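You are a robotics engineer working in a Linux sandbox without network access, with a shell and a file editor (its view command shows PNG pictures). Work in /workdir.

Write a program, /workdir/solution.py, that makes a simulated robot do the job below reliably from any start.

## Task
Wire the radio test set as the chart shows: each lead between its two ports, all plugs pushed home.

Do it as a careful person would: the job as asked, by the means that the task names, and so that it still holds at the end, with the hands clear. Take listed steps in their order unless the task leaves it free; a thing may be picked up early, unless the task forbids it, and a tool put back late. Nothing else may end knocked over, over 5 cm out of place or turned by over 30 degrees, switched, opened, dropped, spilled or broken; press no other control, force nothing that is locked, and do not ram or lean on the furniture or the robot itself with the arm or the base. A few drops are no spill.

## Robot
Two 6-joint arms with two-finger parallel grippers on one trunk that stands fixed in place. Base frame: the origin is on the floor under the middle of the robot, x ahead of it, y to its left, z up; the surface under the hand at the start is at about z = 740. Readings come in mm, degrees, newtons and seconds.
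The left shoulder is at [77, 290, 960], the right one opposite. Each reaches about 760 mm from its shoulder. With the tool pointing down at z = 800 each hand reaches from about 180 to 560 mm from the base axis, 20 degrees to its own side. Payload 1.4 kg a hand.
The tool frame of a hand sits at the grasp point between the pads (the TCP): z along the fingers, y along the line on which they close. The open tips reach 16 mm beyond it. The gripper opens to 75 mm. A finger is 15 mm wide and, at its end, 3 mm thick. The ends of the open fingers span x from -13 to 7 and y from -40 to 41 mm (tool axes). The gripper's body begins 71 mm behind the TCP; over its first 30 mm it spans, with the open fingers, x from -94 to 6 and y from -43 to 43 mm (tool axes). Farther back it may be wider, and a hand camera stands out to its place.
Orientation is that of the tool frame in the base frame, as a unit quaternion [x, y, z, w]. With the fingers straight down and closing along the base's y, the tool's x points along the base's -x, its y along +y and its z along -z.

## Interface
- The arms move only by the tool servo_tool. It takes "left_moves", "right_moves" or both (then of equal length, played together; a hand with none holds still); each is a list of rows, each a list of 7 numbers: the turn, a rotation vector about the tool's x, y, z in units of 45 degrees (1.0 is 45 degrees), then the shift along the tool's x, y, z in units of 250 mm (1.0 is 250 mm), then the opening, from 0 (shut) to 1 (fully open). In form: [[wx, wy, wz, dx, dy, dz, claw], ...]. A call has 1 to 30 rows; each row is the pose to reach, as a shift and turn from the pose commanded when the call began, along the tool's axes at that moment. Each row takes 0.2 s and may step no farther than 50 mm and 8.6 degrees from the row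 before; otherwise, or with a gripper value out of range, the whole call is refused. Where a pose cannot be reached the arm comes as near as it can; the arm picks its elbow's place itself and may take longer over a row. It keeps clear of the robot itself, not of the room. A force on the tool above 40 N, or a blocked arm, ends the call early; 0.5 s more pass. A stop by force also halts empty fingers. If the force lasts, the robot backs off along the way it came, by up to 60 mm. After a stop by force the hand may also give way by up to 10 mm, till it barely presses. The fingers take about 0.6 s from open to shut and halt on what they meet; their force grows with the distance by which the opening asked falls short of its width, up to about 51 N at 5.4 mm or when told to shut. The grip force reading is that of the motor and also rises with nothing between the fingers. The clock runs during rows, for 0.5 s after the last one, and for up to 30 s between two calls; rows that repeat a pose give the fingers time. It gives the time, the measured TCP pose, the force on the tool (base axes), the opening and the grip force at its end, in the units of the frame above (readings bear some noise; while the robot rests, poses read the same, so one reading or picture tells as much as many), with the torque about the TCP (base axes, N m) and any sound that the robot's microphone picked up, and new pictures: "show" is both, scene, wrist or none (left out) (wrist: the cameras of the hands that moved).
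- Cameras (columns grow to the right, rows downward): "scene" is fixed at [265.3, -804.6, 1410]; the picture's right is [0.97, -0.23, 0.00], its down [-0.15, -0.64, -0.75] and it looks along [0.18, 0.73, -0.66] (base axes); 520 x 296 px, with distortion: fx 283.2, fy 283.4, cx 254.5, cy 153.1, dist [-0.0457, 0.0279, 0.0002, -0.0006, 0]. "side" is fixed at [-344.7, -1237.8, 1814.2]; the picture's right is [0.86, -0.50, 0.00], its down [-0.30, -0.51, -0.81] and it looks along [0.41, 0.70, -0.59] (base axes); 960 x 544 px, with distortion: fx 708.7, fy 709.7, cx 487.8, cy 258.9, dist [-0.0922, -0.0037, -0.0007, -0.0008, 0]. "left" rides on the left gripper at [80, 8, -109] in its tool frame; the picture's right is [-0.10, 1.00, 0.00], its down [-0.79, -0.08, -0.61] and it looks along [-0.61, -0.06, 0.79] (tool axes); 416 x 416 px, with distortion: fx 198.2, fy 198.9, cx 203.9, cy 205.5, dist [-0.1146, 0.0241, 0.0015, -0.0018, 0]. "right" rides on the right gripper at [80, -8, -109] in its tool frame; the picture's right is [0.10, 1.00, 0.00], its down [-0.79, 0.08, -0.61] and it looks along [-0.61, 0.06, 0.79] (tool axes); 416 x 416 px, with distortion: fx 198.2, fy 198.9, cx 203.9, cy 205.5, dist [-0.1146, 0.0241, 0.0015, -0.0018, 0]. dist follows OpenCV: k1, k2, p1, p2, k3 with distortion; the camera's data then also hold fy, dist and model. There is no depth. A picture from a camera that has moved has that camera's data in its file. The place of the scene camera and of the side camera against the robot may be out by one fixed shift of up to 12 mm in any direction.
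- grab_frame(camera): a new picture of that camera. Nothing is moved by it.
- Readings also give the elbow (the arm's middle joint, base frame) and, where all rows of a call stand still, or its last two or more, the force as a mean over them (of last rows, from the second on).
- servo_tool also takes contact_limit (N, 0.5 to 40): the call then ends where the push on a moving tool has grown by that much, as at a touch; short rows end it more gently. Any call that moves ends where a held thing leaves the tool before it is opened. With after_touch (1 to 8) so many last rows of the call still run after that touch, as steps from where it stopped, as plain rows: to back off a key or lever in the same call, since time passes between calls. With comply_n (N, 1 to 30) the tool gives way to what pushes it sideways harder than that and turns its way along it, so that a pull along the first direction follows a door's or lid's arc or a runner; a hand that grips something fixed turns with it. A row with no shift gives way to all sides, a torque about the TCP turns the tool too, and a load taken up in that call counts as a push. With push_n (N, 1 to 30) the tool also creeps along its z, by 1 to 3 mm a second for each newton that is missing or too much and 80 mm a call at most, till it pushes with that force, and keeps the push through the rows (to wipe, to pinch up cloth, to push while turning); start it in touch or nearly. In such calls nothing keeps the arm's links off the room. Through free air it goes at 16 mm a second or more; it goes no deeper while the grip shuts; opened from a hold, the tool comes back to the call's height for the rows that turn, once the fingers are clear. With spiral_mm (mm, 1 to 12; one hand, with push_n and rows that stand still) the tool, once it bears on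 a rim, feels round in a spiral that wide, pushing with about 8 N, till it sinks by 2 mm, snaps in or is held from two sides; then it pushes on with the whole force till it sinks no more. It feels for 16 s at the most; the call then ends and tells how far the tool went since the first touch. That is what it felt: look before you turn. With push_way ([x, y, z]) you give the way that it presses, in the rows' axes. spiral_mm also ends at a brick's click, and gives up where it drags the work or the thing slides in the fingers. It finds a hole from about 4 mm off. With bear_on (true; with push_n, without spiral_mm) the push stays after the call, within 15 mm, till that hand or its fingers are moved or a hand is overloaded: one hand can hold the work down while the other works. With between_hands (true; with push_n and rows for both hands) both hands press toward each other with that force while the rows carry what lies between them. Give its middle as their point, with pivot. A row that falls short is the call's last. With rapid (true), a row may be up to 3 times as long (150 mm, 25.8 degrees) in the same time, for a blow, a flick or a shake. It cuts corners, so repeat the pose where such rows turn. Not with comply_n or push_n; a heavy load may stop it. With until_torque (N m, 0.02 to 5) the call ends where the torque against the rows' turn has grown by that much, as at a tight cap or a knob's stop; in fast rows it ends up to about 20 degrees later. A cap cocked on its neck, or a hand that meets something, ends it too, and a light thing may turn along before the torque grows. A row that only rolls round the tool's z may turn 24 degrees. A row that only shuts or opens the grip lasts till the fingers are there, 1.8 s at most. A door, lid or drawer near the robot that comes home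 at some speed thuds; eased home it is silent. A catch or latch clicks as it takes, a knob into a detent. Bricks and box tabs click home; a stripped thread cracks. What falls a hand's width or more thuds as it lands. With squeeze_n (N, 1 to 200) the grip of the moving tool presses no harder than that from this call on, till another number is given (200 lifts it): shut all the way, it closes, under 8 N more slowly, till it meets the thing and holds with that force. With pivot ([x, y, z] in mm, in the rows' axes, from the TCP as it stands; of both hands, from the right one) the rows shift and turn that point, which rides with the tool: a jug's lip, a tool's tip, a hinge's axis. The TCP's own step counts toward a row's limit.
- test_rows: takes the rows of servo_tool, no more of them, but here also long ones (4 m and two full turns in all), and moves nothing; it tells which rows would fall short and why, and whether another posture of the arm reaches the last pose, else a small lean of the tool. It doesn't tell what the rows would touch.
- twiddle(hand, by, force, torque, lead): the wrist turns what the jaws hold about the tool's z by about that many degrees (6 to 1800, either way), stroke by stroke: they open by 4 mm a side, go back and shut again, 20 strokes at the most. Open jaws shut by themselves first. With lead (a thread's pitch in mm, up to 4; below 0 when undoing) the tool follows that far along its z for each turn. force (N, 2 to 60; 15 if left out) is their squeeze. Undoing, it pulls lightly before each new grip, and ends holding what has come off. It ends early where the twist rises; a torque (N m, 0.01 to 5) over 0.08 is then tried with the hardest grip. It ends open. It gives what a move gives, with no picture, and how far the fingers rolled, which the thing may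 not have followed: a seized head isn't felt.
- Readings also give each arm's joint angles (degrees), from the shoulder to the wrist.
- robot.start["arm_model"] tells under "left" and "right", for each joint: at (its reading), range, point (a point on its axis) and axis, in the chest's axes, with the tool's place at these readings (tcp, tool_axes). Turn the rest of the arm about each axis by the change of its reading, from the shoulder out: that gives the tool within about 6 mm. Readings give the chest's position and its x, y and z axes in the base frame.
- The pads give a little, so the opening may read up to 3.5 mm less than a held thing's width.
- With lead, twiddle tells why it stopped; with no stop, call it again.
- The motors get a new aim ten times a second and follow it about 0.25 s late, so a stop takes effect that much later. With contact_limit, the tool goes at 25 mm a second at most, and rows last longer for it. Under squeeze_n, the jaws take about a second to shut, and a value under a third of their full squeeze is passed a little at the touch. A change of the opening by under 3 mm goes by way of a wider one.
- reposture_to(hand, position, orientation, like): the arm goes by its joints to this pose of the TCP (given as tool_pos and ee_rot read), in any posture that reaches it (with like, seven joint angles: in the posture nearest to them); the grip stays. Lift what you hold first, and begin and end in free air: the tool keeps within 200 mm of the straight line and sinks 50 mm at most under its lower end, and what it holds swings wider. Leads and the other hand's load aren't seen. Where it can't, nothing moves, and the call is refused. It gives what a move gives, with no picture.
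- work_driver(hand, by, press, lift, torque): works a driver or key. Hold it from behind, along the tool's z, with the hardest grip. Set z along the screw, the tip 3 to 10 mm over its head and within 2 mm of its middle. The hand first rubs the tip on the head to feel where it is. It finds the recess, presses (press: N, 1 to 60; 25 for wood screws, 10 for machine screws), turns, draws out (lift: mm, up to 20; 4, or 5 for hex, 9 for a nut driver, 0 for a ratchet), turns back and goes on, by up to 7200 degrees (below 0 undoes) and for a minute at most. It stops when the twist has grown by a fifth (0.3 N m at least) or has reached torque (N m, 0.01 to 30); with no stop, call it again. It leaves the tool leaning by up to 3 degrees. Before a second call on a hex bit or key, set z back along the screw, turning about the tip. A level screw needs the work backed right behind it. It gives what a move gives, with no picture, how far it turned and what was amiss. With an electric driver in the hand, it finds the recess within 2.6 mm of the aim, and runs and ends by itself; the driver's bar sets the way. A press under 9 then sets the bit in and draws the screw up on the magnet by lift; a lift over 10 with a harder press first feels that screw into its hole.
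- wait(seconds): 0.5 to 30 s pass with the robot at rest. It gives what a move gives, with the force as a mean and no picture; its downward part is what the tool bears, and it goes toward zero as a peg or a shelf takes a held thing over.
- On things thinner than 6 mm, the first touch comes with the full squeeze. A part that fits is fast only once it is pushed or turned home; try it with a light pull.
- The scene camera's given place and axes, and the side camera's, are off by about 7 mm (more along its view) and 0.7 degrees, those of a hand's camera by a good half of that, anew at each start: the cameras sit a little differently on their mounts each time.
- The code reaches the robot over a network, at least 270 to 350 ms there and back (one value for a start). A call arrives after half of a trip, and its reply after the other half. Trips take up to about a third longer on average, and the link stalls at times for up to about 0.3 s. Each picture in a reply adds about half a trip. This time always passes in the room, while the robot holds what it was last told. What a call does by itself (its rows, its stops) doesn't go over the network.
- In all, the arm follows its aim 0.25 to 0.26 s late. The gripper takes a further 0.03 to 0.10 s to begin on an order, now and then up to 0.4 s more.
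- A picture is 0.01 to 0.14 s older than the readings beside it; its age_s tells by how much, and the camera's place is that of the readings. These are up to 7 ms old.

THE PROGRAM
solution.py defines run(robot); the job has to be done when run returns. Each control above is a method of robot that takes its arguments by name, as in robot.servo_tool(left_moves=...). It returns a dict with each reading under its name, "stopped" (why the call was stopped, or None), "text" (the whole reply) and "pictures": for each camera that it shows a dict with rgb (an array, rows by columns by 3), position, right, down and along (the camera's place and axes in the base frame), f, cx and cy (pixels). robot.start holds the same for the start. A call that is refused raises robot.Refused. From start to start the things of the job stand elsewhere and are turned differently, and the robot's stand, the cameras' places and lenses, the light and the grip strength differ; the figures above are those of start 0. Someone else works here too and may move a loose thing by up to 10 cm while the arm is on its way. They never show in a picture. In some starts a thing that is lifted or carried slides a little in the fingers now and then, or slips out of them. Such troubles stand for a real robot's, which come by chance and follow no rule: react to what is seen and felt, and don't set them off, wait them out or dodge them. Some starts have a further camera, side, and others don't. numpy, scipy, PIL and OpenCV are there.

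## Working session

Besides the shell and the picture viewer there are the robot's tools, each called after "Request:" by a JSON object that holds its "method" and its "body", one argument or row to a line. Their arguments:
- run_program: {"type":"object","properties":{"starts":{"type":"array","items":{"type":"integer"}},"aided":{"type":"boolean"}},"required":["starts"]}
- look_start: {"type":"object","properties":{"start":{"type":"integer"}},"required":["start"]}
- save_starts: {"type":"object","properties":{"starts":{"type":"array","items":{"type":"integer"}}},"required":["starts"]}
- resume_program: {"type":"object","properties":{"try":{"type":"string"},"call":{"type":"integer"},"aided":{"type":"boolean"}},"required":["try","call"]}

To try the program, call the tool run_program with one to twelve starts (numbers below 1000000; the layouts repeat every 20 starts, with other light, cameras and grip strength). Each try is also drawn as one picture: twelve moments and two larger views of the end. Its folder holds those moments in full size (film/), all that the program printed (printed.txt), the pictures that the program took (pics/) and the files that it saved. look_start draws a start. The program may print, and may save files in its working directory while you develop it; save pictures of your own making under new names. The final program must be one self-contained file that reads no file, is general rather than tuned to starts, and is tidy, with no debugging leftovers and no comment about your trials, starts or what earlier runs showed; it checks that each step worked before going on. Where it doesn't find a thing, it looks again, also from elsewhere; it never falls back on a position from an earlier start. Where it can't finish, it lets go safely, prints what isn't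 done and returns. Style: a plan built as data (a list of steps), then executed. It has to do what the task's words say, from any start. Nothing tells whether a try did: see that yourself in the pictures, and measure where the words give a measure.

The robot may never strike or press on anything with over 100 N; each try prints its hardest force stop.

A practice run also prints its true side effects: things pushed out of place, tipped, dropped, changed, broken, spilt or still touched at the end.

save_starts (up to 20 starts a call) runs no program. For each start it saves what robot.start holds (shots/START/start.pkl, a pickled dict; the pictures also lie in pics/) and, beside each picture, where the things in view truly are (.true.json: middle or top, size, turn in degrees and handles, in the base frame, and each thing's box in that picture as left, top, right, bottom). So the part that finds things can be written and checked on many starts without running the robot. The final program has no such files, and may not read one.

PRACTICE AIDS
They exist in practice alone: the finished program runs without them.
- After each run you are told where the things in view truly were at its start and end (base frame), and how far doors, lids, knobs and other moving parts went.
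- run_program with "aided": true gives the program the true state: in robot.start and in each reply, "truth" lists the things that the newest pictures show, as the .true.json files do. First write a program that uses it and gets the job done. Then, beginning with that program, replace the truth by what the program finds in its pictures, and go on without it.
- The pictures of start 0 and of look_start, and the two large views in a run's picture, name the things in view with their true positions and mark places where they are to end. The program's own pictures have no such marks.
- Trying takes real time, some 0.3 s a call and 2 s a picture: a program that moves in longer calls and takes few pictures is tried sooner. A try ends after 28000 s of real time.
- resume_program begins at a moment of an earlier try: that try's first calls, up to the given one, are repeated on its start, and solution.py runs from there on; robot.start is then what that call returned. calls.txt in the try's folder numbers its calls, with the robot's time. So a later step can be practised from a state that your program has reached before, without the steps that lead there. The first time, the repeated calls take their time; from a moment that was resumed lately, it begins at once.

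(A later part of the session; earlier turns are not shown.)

```bash
cd /workdir && cat src/2_vision.py
```

```text
# ------------------------------------------------------------------ pictures


def camera_pose(picture):
    result = pose(picture["position"])
    axes = np.array([picture["right"], picture["down"], picture["along"]], float).T
    result[:3, :3] = Rotation.from_matrix(axes).as_matrix()
    return result


def sample(image, pixels):
    return cv2.remap(image, pixels.astype(np.float32), None, cv2.INTER_LINEAR, borderMode=cv2.BORDER_REPLICATE)


class View:
    """A picture of a hand camera, with its colours set right by the mat."""

    def __init__(self, picture):
        self.pose = camera_pose(picture)
        self.focal = np.array([picture["f"], picture["fy"]])
        self.centre = np.array([picture["cx"], picture["cy"]])
        self.dist = np.array(picture["dist"], float)
        rgb = picture["rgb"].astype(np.float32)
        self.gray = cv2.cvtColor(rgb, cv2.COLOR_RGB2GRAY)
        red, green, blue = rgb.transpose(2, 0, 1)
        mat = rgb[(green > 1.15 * red) & (green > blue) & (green < 1.6 * blue) & (green > 70)]
        gain = COLOURS["mat"][0] / np.median(mat, axis=0) if len(mat) > 3000 else np.ones(3)
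        self.rgb = rgb * gain.astype(np.float32)
        self.hand = self.misfit = None

    def project(self, points, camera=None):
        local = carry(inverse(self.pose if camera is None else camera), points)
        flat = local[..., :2] / np.maximum(local[..., 2:], 1e-3)
        flat *= np.minimum(1, 2.2 / (np.linalg.norm(flat, axis=-1, keepdims=True) + 1e-9))
        x, y = flat[..., 0], flat[..., 1]
        k1, k2, p1, p2, k3 = self.dist
        r = x * x + y * y
        bend = 1 + r * (k1 + r * (k2 + r * k3))
        return self.centre + self.focal * np.stack([x * bend + 2 * p1 * x * y + p2 * (r + 2 * x * x),
                                                    y * bend + p1 * (r + 2 * y * y) + 2 * p2 * x * y], -1)

    def on_level(self, pixels, z):
        """The points at height z that these pixels show (far away where they show none)."""
        flat = cv2.undistortPoints(((pixels - self.centre) / self.focal).reshape(-1, 1, 2), np.eye(3), self.dist)
        rays = np.c_[flat[:, 0], np.ones(len(flat))] @ self.pose[:3, :3].T
        return self.pose[:3, 3] + rays * ((z - self.pose[2, 3]) / np.minimum(rays[:, 2], -1e-4))[:, None]

    def inside(self, pixels, margin):
        return ((pixels > margin) & (pixels < np.array(self.gray.shape[::-1]) - 1 - margin)).all(-1)

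    def shows(self, points, margin=4):
        """Which points lie in the picture and not behind the hand."""
        pixels = self.project(points)
        return self.inside(pixels, margin) & (sample(self.hand, pixels[None])[0] < .1)

    def mark_hand(self, tool, opening):
        self.hand = np.zeros(self.gray.shape, np.float32)
        for solid in (PALM, *[(FINGER + [0, opening / 2, 0]) * [1, side, 1] for side in (1, -1)]):
            hull = cv2.convexHull(self.project(carry(tool, solid), np.eye(4)).round().astype(np.int32))
            cv2.fillConvexPoly(self.hand, hull, 1.0)
        self.hand = cv2.dilate(self.hand, np.ones((3, 3)))

    def likeness(self, colour):
        """For each pixel, from 0 to 1, how surely it has this colour."""
        if self.misfit is None:
            self.misfit = {}
            for name, (rgb, dim, bright) in COLOURS.items():
                rgb = np.array(rgb, np.float32)
                shade = np.clip(self.rgb @ rgb / (rgb @ rgb), dim, bright)
                self.misfit[name] = np.linalg.norm(self.rgb - shade[..., None] * rgb, axis=-1) + 3
        own = self.misfit[colour]
        other = np.min([misfit for name, misfit in self.misfit.items() if name != colour], axis=0)
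        return other ** 2 / (other ** 2 + own ** 2) * np.clip(2 - own / 40, 0, 1)


def peak_offset(before, at, after):
    """Where the top of the parabola through three samples lies."""
    return np.clip(.5 * (before - after) / np.minimum(before - 2 * at + after, -1e-6), -1, 1)


def find_edges(image, likeness, pixels, normals, reach):
    """Along each outward normal: how far it is to the edge of the thing, and how clear that is."""
    along = np.arange(-reach - 2, reach + 2.01, .5)
    lines = pixels[:, None] + normals[:, None] * along[:, None]
    colours, like = sample(image, lines), sample(likeness, lines)
    step = np.linalg.norm(colours[:, 5:-1] - colours[:, 1:-5], axis=2)
    drop = np.clip(like[:, :-6] - like[:, 6:], 0, 1)
    along = along[3:-3]
    row = np.arange(len(pixels))
    best = (step * drop * np.exp(-.5 * (along / (reach + .5)) ** 2))[:, 1:-1].argmax(1) + 1
    offset = along[best] + .5 * peak_offset(step[row, best - 1], step[row, best], step[row, best + 1])
    return offset, np.minimum(step[row, best] / 50, 1) * drop[row, best]


def fit_edges(pixels_at, spread, normals, offsets, clearness, start):
    """The twist, a priori zero within spread, that lays the model's points on the edges found."""
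    pixels, slope = slopes(pixels_at, start, TWIST_STEP)
    slope = np.einsum("ni,nij->nj", normals, slope)
    change = np.zeros(6)
    for tolerance in (2.0, 1.0, .5, .5):
        weight = clearness / (1 + ((offsets - slope @ change) / tolerance) ** 2) ** 2 / .6 ** 2
        knowledge = (slope.T * weight) @ slope + np.diag(spread ** -2.0)
        change = np.linalg.solve(knowledge, (slope.T * weight) @ offsets - start / spread ** 2)
    return start + change


def grid(reach):
    return np.stack(np.meshgrid(*[np.arange(-reach, reach + 1.0)] * 2), -1).reshape(-1, 2)


def best_shift(likeness, pixels, normals, reach):
    """The shift of an outline that best parts a colour from the rest, and how well it does."""
    shifts = grid(reach)
    inner, outer = (sample(likeness, pixels + depth * normals + shifts[:, None]) for depth in (-1.3, 1.5))
    scores = (inner - outer).mean(1)
    return shifts[scores.argmax()], scores.max()


# ------------------------------------------------------------------ the fingers in the picture


def find_tool(views, nominal, opening):
    """The tool's pose in the camera's frame, from pictures with the fingers at one opening."""
    view = views[0]
    image = np.mean([each.rgb for each in views], axis=0)
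    darkness = np.clip(1.5 - image.mean(2) / 100, 0, 1)
    stops = np.concatenate([k + (np.arange(n) + .5) / n for k, n in enumerate((14, 7, 3, 14))])

    def contour(stops):
        points = np.stack([np.interp(stops, range(5), axis) for axis in FINGERTIP_EDGE.T], -1)
        return np.vstack([(points + [0, opening / 2, 0]) * [1, side, 1] for side in (1, -1)])

    def pixels_at(twist, points=contour(stops)):
        return view.project(carry(nudge(twist) @ nominal, points), np.eye(4))

    def outline_at(twist):
        pixels = pixels_at(twist)
        normals = (pixels_at(twist, contour(stops + .01)) - pixels)[:, ::-1] * [1, -1]
        for finger in np.split(np.arange(len(pixels)), 2):
            normals[finger] *= np.sign(((pixels[finger] - pixels[finger].mean(0)) * normals[finger]).sum())
        return pixels, normals / np.linalg.norm(normals, axis=1, keepdims=True)

    trials = [(best_shift(darkness, *outline_at([0, 0, depth, 0, 0, 0]), 16), depth) for depth in range(-20, 21, 2)]
    (shift, _), depth = max(trials, key=lambda trial: trial[0][1])
    twist = np.r_[shift * (nominal[2, 3] + 12 + depth) / view.focal, depth, 0, 0, 0]
    for _ in range(4):
        pixels, normals = outline_at(twist)
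        twist = fit_edges(pixels_at, np.r_[5, 5, 10, .003, .003, .007], normals,
                          *find_edges(image, darkness, pixels, normals, 2), twist)
    return nudge(twist) @ nominal


# ------------------------------------------------------------------ the units' faces

FACE_TOP = 72   # the strip of a face that is drawn reaches this high


def letter_height(port):
    return LETTER_HEIGHT * (.92 if port == "MAIN" else 1)


def label_width(port):
    return letter_height(port) * sum(GLYPHS[letter][0] for letter in port)


def draw_face(unit):
    """Lettering and ports as lighter or darker than the face, at 2 pixels a millimetre."""
    letters, holes = np.zeros((2, FACE_TOP * 4, unit.width * 4), np.uint8)

    def dots(points):
        return np.round(((np.array(points) * [1, -1] + [unit.width / 2, FACE_TOP]) * 4 - .5) * 16).astype(np.int32)

    for port in unit.ports:
        middle, size = -unit.offset(port), letter_height(port)
        left = middle - label_width(port) / 2
        label = np.zeros_like(letters)
        for letter in port:
            advance, strokes = GLYPHS[letter]
            strokes = [dots(np.array(stroke) * size + [left, LABEL_HEIGHT - size / 2]) for stroke in strokes]
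            cv2.polylines(label, strokes, False, 255, round(.72 * size) - 1, cv2.LINE_AA, 4)
            left += size * advance
        rows = slice(*(round((FACE_TOP - LABEL_HEIGHT + side * size / 2) * 4) for side in (-1, 1)))
        letters[rows] |= label[rows]
        hole = [(-6.5, -4.7), (6.5, -4.7), (6.5, 4.7), (-6.5, 4.7)] if port == "LAN" else ring(0, 3.6, 16)[:, 1:]
        cv2.fillPoly(holes, [dots(np.array(hole) + [middle, PORT_HEIGHT])], 255, cv2.LINE_AA, 4)
    letters, holes = letters / np.float32(255), holes / np.float32(255)
    if unit.ink > 0:
        rims = cv2.dilate(holes, cv2.getStructuringElement(cv2.MORPH_ELLIPSE, (5, 5)))
        holes = .45 * cv2.erode(holes, np.ones((3, 3))) - .3 * rims
    return cv2.resize(unit.ink * letters - holes, None, fx=.5, fy=.5, interpolation=cv2.INTER_AREA)


FACES = {name: draw_face(unit) for name, unit in UNITS.items()}


def face_pose(place):
    """The frame at the foot of a face's middle, x into the unit, from its x, y and yaw."""
    return pose((place[0], place[1], MAT_Z), place[2])


def on_face(left, up):
    return np.stack([0 * left, left, up], -1)


def search_face(view, name, xs, y, span, tilts):
    """Look widely for a unit: the match, its place, and two marks as (name, point, pixel)."""
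    unit = UNITS[name]
    ink = np.log(cv2.GaussianBlur(view.gray, (0, 0), .6) + 25) * unit.ink
    ink = np.minimum(cv2.morphologyEx(ink, cv2.MORPH_TOPHAT, np.ones((11, 11), np.uint8)), .6)
    ink = cv2.GaussianBlur(ink * (1 - view.hand), (0, 0), 1)
    drawn = cv2.GaussianBlur(np.maximum(FACES[name] * unit.ink, 0), (0, 0), 4)
    drawn = cv2.resize(drawn, None, fx=.25, fy=.25, interpolation=cv2.INTER_AREA)[4:26, 6:-6]
    rows, columns = drawn.shape
    left, up = np.meshgrid(np.arange(columns + span - 1, -columns - span, -2.0), np.arange(61, -62, -2.0))
    best = (0, None, [])
    for x in xs:
        for yaw in range(-15, 16, 6):
            for tilt in tilts:
                points = carry(pose((x, y, MAT_Z + 42), yaw, 0, tilt), on_face(left, up))
                pixels = view.project(points)
                matches = cv2.matchTemplate(sample(ink, pixels), drawn, cv2.TM_CCOEFF_NORMED)
                _, match, _, (j, i) = cv2.minMaxLoc(matches)
                if match > best[0]:
                    marks = [(name, np.array([0, columns - 1 - 2 * k, LABEL_HEIGHT - .3]), pixels[i + 5, j + k])
                             for k in (columns // 4, 3 * columns // 4)]
                    best = (match, [*points[i:i + rows, j:j + columns].mean((0, 1))[:2], yaw], marks)
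    return best


def find_marks(view, name, face, reach):
    """The labels and open ports of a unit near where they are expected, as (name, point, pixel)."""
    unit = UNITS[name]
    marks = []
    for port in unit.ports:
        for up, wide, high in ((LABEL_HEIGHT, label_width(port) / 2 + 3, 9),
                               (PORT_HEIGHT, 10 if port == "LAN" else 7.5, 7.5)):
            point = np.array([0, unit.offset(port), up])
            corners = point + np.array([[0, a * (wide - 3), b * (high - 3)] for a in (-1, 0, 1) for b in (-1, 1)])
            pixels = view.project(carry(face, point + np.array([[0, 0, 0], [0, 1, 0], [0, 0, 1]])))
            scale = np.linalg.norm(pixels[1:] - pixels[0], axis=1)
            if scale.min() < .3 or not view.shows(carry(face, corners)).all():
                continue
            j0, j1 = (round((unit.width / 2 - point[1] + side * wide) * 2) for side in (-1, 1))
            i0, i1 = (round((FACE_TOP - up + side * high) * 2) for side in (-1, 1))
            drawn = cv2.GaussianBlur(FACES[name], (0, 0), 1.6 / scale[0], sigmaY=1.6 / scale[1])[i0:i1, j0:j1]
            r = 2 * reach
            left, height = np.meshgrid(unit.width / 2 - (np.arange(j0 - r, j1 + r) + .5) / 2,
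                                       FACE_TOP - (np.arange(i0 - r, i1 + r) + .5) / 2)
            seen = sample(view.gray, view.project(carry(face, on_face(left, height))))
            matches = cv2.matchTemplate(seen, drawn, cv2.TM_CCOEFF_NORMED)
            _, match, _, (j, i) = cv2.minMaxLoc(matches)
            if match > .78 and 0 < min(i, j) and max(i, j) < 2 * r:
                off = [0, j + peak_offset(*matches[i, j - 1:j + 2]) - r, i + peak_offset(*matches[i - 1:i + 2, j]) - r]
                marks.append((name, point, view.project(carry(face, point - np.array(off) / 2))))
    return marks


# ------------------------------------------------------------------ plugs


def outline(view, shape, plug):
    """Points on a plug that lie on its outline, with their pixels and outward normals."""
    stub = np.vstack([ring(shape.boot[:, 0].min(), 2.3), ring(shape.boot[:, 0].min() - 5, 3.5)])
    hulls = []
    for solid in (shape.body, shape.boot, stub):
        pixels = view.project(carry(plug, solid))
        order = cv2.convexHull(pixels.astype(np.float32), returnPoints=False).ravel()
        order = np.r_[order, order[0]]
        sides = np.diff(pixels[order], axis=0)
        lengths = np.linalg.norm(sides, axis=1) + 1e-9
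        hulls.append((solid[order], pixels[order], lengths, sides[:, ::-1] * [1, -1] / lengths[:, None]))
    parts = []
    for k, (corners, pixels, lengths, normals) in enumerate(hulls[:2]):
        ends = np.r_[0, np.cumsum(lengths)]
        stops = np.arange(.5, ends[-1], 1.0)
        both = np.stack([np.interp(stops, ends, axis) for axis in np.c_[corners, pixels].T], -1)
        both = np.c_[both, normals[np.searchsorted(ends, stops) - 1]]
        for _, other, _, outward in hulls[:k] + hulls[k + 1:]:
            beyond = (((both[:, 3:5] + both[:, 5:])[:, None] - other[:-1]) * outward).sum(-1).max(1)
            both = both[beyond > .3]
        parts.append(both)
    return np.split(np.vstack(parts), [3, 5], axis=1)


def fit_plug(view, colour, guess, spread, reach=3, held=False):
    """A plug's pose near a guess (spread: mm and degrees in its own axes) and how well it fits."""
    shape, likeness = SHAPES[colour], view.likeness(colour)
    spread = np.r_[spread[:3], np.radians(spread[3:])]

    def visible(twist):
        points, pixels, normals = outline(view, shape, guess @ nudge(twist))
        keep = view.inside(pixels, 3)
        if not held or colour == "black":
            keep &= sample(view.hand, (pixels + 2 * normals)[None])[0] < .1
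        return points[keep], pixels[keep], normals[keep], keep.mean()

    twist = np.zeros(6)
    for turn in range(5):
        points, pixels, normals, share = visible(twist)
        if share < (.2 if held else .5):
            return guess, 0.0
        if turn == 0:
            shift, _ = best_shift(likeness, pixels, normals, reach)
            edges = normals @ shift, np.ones(len(points))
        else:
            edges = find_edges(view.rgb, likeness, pixels, normals, 2)
        twist = fit_edges(lambda t: view.project(carry(guess @ nudge(t), points)), spread, normals, *edges, twist)
    return guess @ nudge(twist), best_shift(likeness, pixels, normals, 0)[1]


ON_MAT = (15, 15, 1.0, 8, 4, 15)    # how freely a plug lying on the mat is fitted


def find_plugs(view, colour, on_mat):
    """The plugs of a colour that lie on the mat, as (pose, fit)."""
    shape = SHAPES[colour]
    likeness = view.likeness(colour) * (1 - view.hand)
    thickness = cv2.distanceTransform((likeness > .4).astype(np.uint8), cv2.DIST_L2, 5)
    thickness = cv2.GaussianBlur(thickness, (0, 0), 1)
    pixels = np.argwhere((thickness == cv2.dilate(thickness, np.ones((7, 7)))) & (thickness > 1.8))[:, ::-1]
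    if not len(pixels):
        return []
    places = view.on_level(pixels.astype(float), PLUG_Z)
    ranges = np.linalg.norm(places - view.pose[:3, 3], axis=1)
    radii = thickness[pixels[:, 1], pixels[:, 0]] * carry(inverse(view.pose), places)[:, 2] / view.focal[0]
    found = []
    for place in places[(ranges < 430) & (radii > 3.2) & (radii < 13) & on_mat(places)]:
        if any(np.linalg.norm(plug[:3, 3] - place) < 12 for plug, _ in found):
            continue
        trials = []
        for yaw in range(-180, 180, 15):
            _, edge, normals = outline(view, shape, pose(place, yaw))
            shift, fit = best_shift(likeness, edge, normals, 5)
            middle = view.project(place) + shift
            ends = [[(x, y, -1) for y in (-3, 0, 3)] for x in (-27, -31, -35, 29, 33, 37)]
            cable = sample(likeness, view.project(carry(pose(place, yaw), ends)) + shift).max(1)
            trials.append((fit + .05 * (cable[:3].sum() - cable[3:].sum()), yaw, middle))
        fit, yaw, middle = max(trials, key=lambda trial: trial[0])
        if fit > .35:
            plug, fit = fit_plug(view, colour, pose(view.on_level(middle, PLUG_Z)[0], yaw), ON_MAT, 1)
            if fit > .35:
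                found.append((plug, fit))
    return found



class Surroundings:
    """What lies about a loose plug, as seen from above."""

    def __init__(self, view, colour, plug):
        self.view, self.plug = view, plug
        shape, own = SHAPES[colour], view.likeness(colour)
        scale = view.focal[0] / carry(inverse(view.pose), plug[:3, 3])[2]
        self.cable = self.trace_cable(own, plug @ pose((shape.boot[:, 0].min(), 0, -1)))
        body = np.zeros(own.shape, np.uint8)
        for solid in (shape.body, shape.boot):
            cv2.fillConvexPoly(body, cv2.convexHull(self.dots(carry(plug, solid))), 1, shift=4)
        lead = body.copy()
        spine = [carry(plug, (shape.tip - 2, 0, 0)), *[frame[:3, 3] for frame in self.cable]]
        cv2.polylines(lead, [self.dots(spine)], False, 1, max(1, round(5 * scale)), shift=4)
        cv2.fillConvexPoly(lead, cv2.convexHull(self.dots(carry(plug, shape.nose))), 1, shift=4)
        things = (view.likeness("mat") < .35) & (self.widen(lead, 1) == 0) & (view.hand < .5)
        self.low = cv2.morphologyEx(things.astype(np.float32), cv2.MORPH_OPEN, np.ones((2, 2)))
        others = np.max([view.likeness(other) for other in CHART if other not in (colour, "black")], axis=0) > .7
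        if colour != "black":
            others |= view.likeness("black") > .85
        across = (others & (cv2.erode(body, np.ones((3, 3))) > 0)).astype(np.uint8)
        self.covered = across.sum() > 12 * scale ** 2
        thick = (cv2.distanceTransform(self.low.astype(np.uint8), cv2.DIST_L2, 5) > 5.5 * scale).astype(np.uint8)
        self.high = self.low * np.maximum(self.widen(across * self.covered, 22 * scale), self.widen(thick, 8 * scale))
        self.foreign = np.maximum(self.low * (1 - self.widen((own > .5) & (thick == 0), 1)), self.high)

    def dots(self, points):
        return (self.view.project(np.array(points)) * 16).round().astype(np.int32)

    @staticmethod
    def widen(mask, radius):
        size = 2 * round(radius) + 1
        return cv2.dilate(mask.astype(np.uint8), cv2.getStructuringElement(cv2.MORPH_ELLIPSE, (size, size)))

    def trace_cable(self, likeness, frame):
        """Frames along the cable from the plug backwards, 10 mm apart, as far as it is seen."""
        frames = [frame]
        for _ in range(6):
            turns = np.arange(-40, 41, 5)
            ways = [frames[-1] @ pose(yaw=turn) for turn in turns]
            pixels = self.view.project(np.array([carry(way, [(-x, 0, -1) for x in (4, 7, 10, 13)]) for way in ways]))
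            scores = sample(likeness, pixels).mean(1) - np.abs(turns) / 400
            if scores.max() < .3:
                break
            frames.append(ways[scores.argmax()] @ pose((-10, 0, -1 if len(frames) < 4 else 0)))
        return frames

    def area(self, things, frame, back, front, width, height):
        """How many square millimetres of a rectangle on the mat are taken by things, or not seen."""
        xs, ys = np.meshgrid(np.arange(back, front + .1, 1.5), np.linspace(-width / 2, width / 2, int(width / 1.5)))
        points = carry(frame, np.stack([xs, ys, 0 * xs], -1).reshape(-1, 3))
        points[:, 2] = MAT_Z + height
        taken = sample(things, self.view.project(points)[None])[0]
        return 2.25 * np.where(self.view.shows(points), taken, .15).sum()
```

```bash
cd /workdir && cat src/3_arm.py
```

```text
# ------------------------------------------------------------------ where things and hands really are

JOINTS = [0, 1, 3, 4, 5, 6]
# An arm's errors, usual value and spread: joint zeros, sag under gravity and gear play (rad),
# the hand against its wrist and the arm's foot against the floor (mm and rad).
ERROR_USUAL = np.r_[np.zeros(6), np.radians([.3, .3, 2.5, .8]), np.radians([-.13, -.11, -.05]),
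                    np.zeros(6), 0, 0, -3, np.radians([.2, -1.1])]
ERROR_SPREAD = np.r_[np.radians([1, 1, 1, 2.5, 2, 1.5]), np.radians([.7, .5, 1, 1]), np.radians([.05] * 3),
                     6, 3, 8, np.radians([1, 1, 2]), 12, 4, 5, np.radians([.4, .5])]
WOBBLE = np.r_[.5, .5, .35, np.radians([.15] * 3)]    # what these leave unexplained in one picture


class Scene:
    """A running estimate of the two arms' errors and the three units' places."""

    def __init__(self):
        n = len(ERROR_USUAL)
        self.slot = {"left": slice(0, n), "right": slice(n, 2 * n)}
        self.slot.update({name: slice(2 * n + 3 * k, 2 * n + 3 * k + 3) for k, name in enumerate(UNITS)})
        self.state = np.r_[ERROR_USUAL, ERROR_USUAL, np.zeros(9)]
        self.knowledge = np.diag(np.r_[ERROR_SPREAD, ERROR_SPREAD, [30, 30, 5] * 3] ** -2.0)
        self.found = []
        self.plugged = set()
        self.popped = False     # whether a plug was heard to come out

    def face(self, name):
        return face_pose(self.state[self.slot[name]])

    def port(self, port):
        name, label = port
        return self.face(name) @ pose((0, UNITS[name].offset(label), PORT_HEIGHT))

    def room(self, points):
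        """How far points lie in front of the row of units."""
        room = np.full(len(points), 1000.0)
        for name in self.found:
            local = carry(inverse(self.face(name)), points)
            room = np.minimum(room, np.maximum(-local[:, 0], np.abs(local[:, 1]) - UNITS[name].width / 2))
        return room

    def on_mat(self, points):
        return (self.room(points) > 3) & (points[:, 0] > 150) & (points[:, 0] < 720)

    def clearance(self, points):
        """How far points keep from the units and from the plugs in them."""
        least = 1000.0
        for name in self.found:
            unit, local = UNITS[name], carry(inverse(self.face(name)), points)
            boxes = [((0, -unit.width / 2, 0), (260, unit.width / 2, unit.height)), *unit.fittings]
            boxes += [((-45, unit.offset(label) - 8, 22), (0, unit.offset(label) + 8, 39))
                      for label in unit.ports if (name, label) in self.plugged]
            for low, high in boxes:
                beyond = np.maximum(np.array(low) - local, local - np.array(high))
                least = min(least, (np.linalg.norm(np.maximum(beyond, 0), axis=1)
                                    + np.minimum(beyond.max(1), 0)).min())
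        return least

    def loosen(self, name, spread):
        """Allow for a unit having shifted by about so many millimetres."""
        doubt, slot = np.linalg.inv(self.knowledge), self.slot[name]
        doubt[slot, slot] += np.diag([spread, spread, spread / 4]) ** 2
        self.knowledge = np.linalg.inv(doubt)

    def explain(self, view, marks, noise):
        """The state, its certainty and the hand's wobble that go best with these marks."""
        arm, n = view.arm, len(self.state)
        start = np.r_[self.state, np.zeros(6)]
        prior = np.diag(np.r_[np.zeros(n), WOBBLE ** -2.0])
        prior[:n, :n] = self.knowledge
        names = np.array([name for name, _, _ in marks])
        points, seen = (np.array([mark[k] for mark in marks]) for k in (1, 2))
        own = self.slot[arm.side]
        state = start.copy()
        for tolerance in (30, 3, 1, .6):
            def camera_at(errors):
                return arm.camera(view.joints, view.slack, errors) @ nudge(state[n:])

            camera = camera_at(state[own])
            _, by_error = slopes(lambda e: twist_of(inverse(camera) @ camera_at(e)), state[own], ERROR_SPREAD / 1e3)
            slope, misses = np.zeros((len(marks), 2, n + 6)), np.zeros((len(marks), 2))
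            for name in set(names):
                mine, slot = names == name, self.slot[name]
                pixels, by = slopes(lambda v: view.project(carry(face_pose(v[6:]), points[mine]), camera @ nudge(v[:6])),
                                    np.r_[np.zeros(6), state[slot]], np.r_[TWIST_STEP, .01, .01, .01])
                misses[mine] = seen[mine] - pixels
                slope[mine, :, own], slope[mine, :, slot], slope[mine, :, n:] = \
                    by[..., :6] @ by_error, by[..., 6:], by[..., :6]
            weight = np.repeat(1 / (1 + (misses ** 2).sum(1) / (4 * noise * tolerance) ** 2) ** 2, 2) / noise ** 2
            slope = slope.reshape(-1, n + 6)
            knowledge = prior + (slope.T * weight) @ slope
            state += np.linalg.solve(knowledge, (slope.T * weight) @ misses.ravel() + prior @ (start - state))
        view.pose = camera_at(state[own])
        view.agreeing = list(names[np.linalg.norm(misses, axis=1) < 3 * noise])
        knowledge = knowledge[:n, :n] - knowledge[:n, n:] @ np.linalg.solve(knowledge[n:, n:], knowledge[n:, :n])
        return state[:n], knowledge, state[n:]

    def expected(self, name):
        """Where a unit's face should be, going by what has been found."""
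        known = name if name in self.found else self.found[0]
        return self.face(known) @ pose((0, UNITS[name].beside - UNITS[known].beside, 0))

    def search(self, view, name, widely):
        """Look for a unit all over the picture or about its place in the row."""
        if widely:
            xs, y, span = range(400, 660, 14), UNITS[name].beside - 20, 220
        else:
            x, y, _ = self.expected(name)[:3, 3]
            xs, span = x + np.arange(-42, 43, 14), 46
            ends = view.project(carry(self.expected(name), [(0, -70, 42), (0, 70, 42)]))
            if not view.inside(ends, 5).all() or np.linalg.norm(ends[0] - ends[1]) < 75:
                return
        tilts = [0] if view.arm.placed else np.arange(-7.5, 8, 2.5)
        match, place, marks = search_face(view, name, xs, y, span, tilts)
        if match < (.8 if widely else .65):
            return
        before = self.state.copy(), self.knowledge, list(self.found)
        if name not in self.found:
            self.state[self.slot[name]] = place
            self.found.append(name)
        self.state, self.knowledge, _ = self.explain(view, marks, 2.5)
        if len(find_marks(view, name, self.face(name), 7)) >= len(UNITS[name].ports) + 1:
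            view.arm.placed = True
        else:
            self.state, self.knowledge, self.found = before
            view.arm.predict(view)

    def learn(self, view, reaches):
        """Set the view's pose right by the lettering in it, and keep what that teaches."""
        learnt = None
        for reach in reaches:
            marks = [mark for name in self.found for mark in find_marks(view, name, self.face(name), reach)]
            if len(marks) >= 2:
                learnt = self.explain(view, marks, .25)
        if len(view.agreeing) >= 2:
            self.state, self.knowledge, view.arm.wobble = learnt
        else:
            view.arm.predict(view)


# ------------------------------------------------------------------ the arms

FRICTION = np.radians([.3, .95, .75, .8, .65, .5])      # by how much a joint trails its command
STIFFNESS = np.array([80, 80, 80, 10, 10, 10]) * 1e3    # N mm per radian
GEAR_PLAY = np.radians(.12)


def line(start, end, pace, turn=6.0):
    """Poses along the straight way, at most so many millimetres and degrees apart."""
    twist = twist_of(inverse(start) @ end)
    count = int(np.ceil(max(np.linalg.norm(twist[:3]) / pace, np.degrees(np.linalg.norm(twist[3:])) / turn, .01)))
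    return [start @ nudge(twist * (k + 1) / count) for k in range(count)]


class Arm:
    """One arm. Goals and the tool's pose are true ones; joints and commands are as it reads them."""

    def __init__(self, robot, side, scene):
        self.robot, self.side, self.scene = robot, side, scene
        start = robot.start
        model = start["arm_model"][side]
        chest = pose(start["chest position"])
        chest[:3, :3] = Rotation.from_matrix(np.array(start["chest axes"]).T).as_matrix()
        self.points = carry(chest, np.array(model["point"])[JOINTS])
        self.axes = np.array(model["axis"])[JOINTS] @ chest[:3, :3].T
        self.axes /= np.linalg.norm(self.axes, axis=1, keepdims=True)
        self.limits = np.radians(model["range"])[JOINTS]
        self.command = self.home = np.radians(model["at"])[JOINTS]
        self.home_tool = self.read_pose(start)
        self.mount = inverse(self.home_tool) @ camera_pose(start["pictures"][side])
        self.tool_in_camera = inverse(self.mount)
        self.friction = FRICTION
        self.slack = np.zeros(6)
        self.wobble = np.zeros(6)
        self.placed = False
        self.claw = 75.0
        self.read(start)

    def read_pose(self, reply):
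        result = pose(reply[f"{self.side}_tool_pos"])
        result[:3, :3] = Rotation.from_quat(reply[f"{self.side}_ee_rot"]).as_matrix()
        return result

    def read(self, reply):
        self.reply = reply
        angles = np.radians(reply[f"{self.side}_joint angles"])[JOINTS]
        self.joints = self.invert(self.nominal, self.read_pose(reply), angles)
        self.opening = reply[f"{self.side}_grip_width"]
        self.force = np.array(reply.get(f"{self.side}_mean force", reply[f"{self.side}_wrist_force"]))

    # -- kinematics

    def chain(self, joints):
        """The tool's pose as the arm reckons it, and each joint's axis and a point on it."""
        frame, axes, points = np.eye(4), [], []
        for axis, point, angle in zip(self.axes, self.points, joints - self.home):
            axes.append(frame[:3, :3] @ axis)
            points.append(carry(frame, point))
            turn = np.eye(4)
            turn[:3, :3] = cv2.Rodrigues(axis * angle)[0]
            turn[:3, 3] = point - turn[:3, :3] @ point
            frame = frame @ turn
        return frame @ self.home_tool, np.array(axes), np.array(points)

    def nominal(self, joints):
        return self.chain(joints)[0]

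    def camera(self, joints, slack, errors):
        zeros, sag, play, hand, foot = np.split(errors, [6, 10, 13, 19])
        tool, axes, points = self.chain(joints)
        weight = carry(tool, (-45, 0, -150))
        loads = np.array([(weight + points[2] + points[3]) / 3, (weight + points[3]) / 2, weight, weight])
        arms = loads - points[1:5]
        true = joints + zeros
        true[1:5] += sag * (arms[:, 0] * axes[1:5, 1] - arms[:, 1] * axes[1:5, 0]) / 300
        true[[0, 4, 5]] += play * slack[[0, 4, 5]]
        stand = pose(self.points[0]) @ nudge(np.r_[foot, 0]) @ pose(-self.points[0])
        return stand @ self.nominal(true) @ nudge(hand) @ self.mount

    def true(self, joints):
        errors = self.scene.state[self.scene.slot[self.side]]
        return self.camera(joints, self.slack, errors) @ nudge(self.wobble) @ self.tool_in_camera

    @property
    def tool(self):
        return self.true(self.joints)

    def invert(self, forward, goal, joints):
        for _ in range(25):
            tool = forward(joints)
            miss = np.r_[goal[:3, 3] - tool[:3, 3], twist_of(goal @ inverse(tool))[3:]]
            if np.abs(miss / TWIST_STEP).max() < 1:
                break
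            _, axes, points = self.chain(joints)
            slope = np.c_[np.cross(axes, tool[:3, 3] - points) / 300, axes].T
            step = np.linalg.solve(slope.T @ slope + 1e-4 * np.eye(6), slope.T @ (miss / [300, 300, 300, 1, 1, 1]))
            joints = joints + step * min(1, .5 / np.abs(step).max())
        return joints

    def margin(self, goal):
        """How many degrees the joints keep from their limits at a goal; below 0 it is out of reach."""
        wrist = carry(goal, (-45, 0, -240)) - self.points[0]
        swing = np.arctan2(wrist[1], wrist[0])
        joints = np.array([-swing, .4, 2, 0, np.pi / 2, np.radians(heading(goal @ hand_pose())) - swing])
        joints[5] = (joints[5] + np.pi) % (2 * np.pi) - np.pi
        joints = self.invert(self.true, goal, joints)
        if gap(self.true(joints), goal) > 1:
            return -100.0
        limits = self.limits + np.radians([[50, -75], [60, 0], [18, 0], [0, 0], [0, 0], [0, 0]])
        return np.degrees(min((joints - limits[:, 0]).min(), (limits[:, 1] - joints).min()))

    # -- motion

    def send(self, commands, **options):
        """Command these joint angles, a row each. Tells whether the arm went through them all."""
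        poses = [self.nominal(self.command)]
        for command in commands:
            poses += line(poses[-1], self.nominal(command), 48, 8.3)
        self.heard = ""
        while True:
            rows = [twist_of(inverse(poses[0]) @ each) for each in poses[1:31]]
            rows = [[*map(float, np.r_[row[3:] / np.radians(45), row[:3] / 250]), self.claw / 75] for row in rows]
            poses = poses[len(rows):]
            self.read(self.robot.servo_tool(**{f"{self.side}_moves": rows}, **(options if len(poses) == 1 else {})))
            self.heard += str(self.reply.get("heard", ""))
            self.scene.popped |= "pop" in self.heard
            if self.reply["stopped"] or "out of reach" in self.reply["text"]:
                self.command = self.joints
                return False
            if len(poses) == 1:
                self.command = commands[-1]
                return True

    def follow(self, goals, rest=2, pushes=None, touch=False, **options):
        """Pass through goals, leading each joint by its friction and by what it yields to a push."""
        start = joints = self.joints
        lead = np.clip(self.command - joints, -self.friction, self.friction)
        slack, commands = self.slack, []
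        for k, goal in enumerate(goals):
            step = self.invert(self.true, goal, joints) - joints
            joints = joints + step
            lead = np.clip(lead + 12 * step, -self.friction, self.friction)
            slack = np.clip(slack + step / GEAR_PLAY, -1, 1)
            commands.append(joints + lead)
            if pushes is not None:
                tool, axes, points = self.chain(joints)
                commands[-1] += np.cross(axes, tool[:3, 3] - points) @ pushes[k] / STIFFNESS
        whole = self.send(commands + commands[-1:] * rest, **options)
        moved = self.joints - start
        self.slack = np.where(np.abs(moved) > 4 * GEAR_PLAY, slack, np.clip(self.slack + moved / GEAR_PLAY, -1, 1))
        if whole and not touch and np.linalg.norm(self.force) < 7:
            driven = np.where(np.abs(lead) > .9 * self.friction, np.sign(lead), 0)
            short = joints - self.joints
            self.friction = np.clip(self.friction + .2 * short * driven, .6 * FRICTION, 2 * FRICTION)
            excess = self.command - self.joints - np.clip(self.command - self.joints, -self.friction, self.friction)
            self.command = self.command - .5 * np.where(driven, short, excess)
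        return whole

    def move(self, *goals, pace=32.0, **options):
        """Go straight from goal to goal, and ease into the last."""
        poses = [self.tool]
        for goal in goals:
            poses += line(poses[-1], goal, pace)
        last = twist_of(inverse(poses[-1]) @ poses[-2])
        easing = [poses[-1] @ nudge(last * share) for share in (.4, .12)] if gap(*poses[-2:]) > 5 else []
        return self.follow(poses[1:-1] + easing + poses[-1:], **options)

    def settle(self, goal, point, tolerance, tries=3):
        """Creep on till a point of the tool is within a tolerance (goal's axes) of where the goal has it."""
        for _ in range(tries):
            if (np.abs(self.miss(goal, point)) < tolerance).all() or not self.move(goal):
                break

    def miss(self, goal, point):
        """By how much a point of the tool is off its goal: ahead, to the left and up."""
        return (carry(self.tool, point) - carry(goal, point)) @ pose(yaw=heading(goal @ hand_pose()))[:3, :3]

    def grip(self, opening):
        self.claw = float(opening)
        return self.send([self.command] * 2)

    # -- sight

    def picture(self):
        if self.side not in self.reply.get("pictures", {}):
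            self.send([self.command], show="wrist")
        view = View(self.reply["pictures"][self.side])
        view.joints = self.invert(self.nominal, view.pose @ inverse(self.mount), self.joints)
        view.arm, view.slack, view.opening = self, self.slack, self.opening
        return view

    def predict(self, view):
        """Give a view the pose that the readings lead one to expect."""
        self.wobble = np.zeros(6)
        view.pose = self.camera(view.joints, view.slack, self.scene.state[self.scene.slot[self.side]])
        view.mark_hand(self.tool_in_camera, view.opening)
        view.agreeing = []

    def look(self):
        """The newest picture, with its true pose."""
        view = self.picture()
        self.predict(view)
        self.scene.learn(view, (6,))
        return view
```

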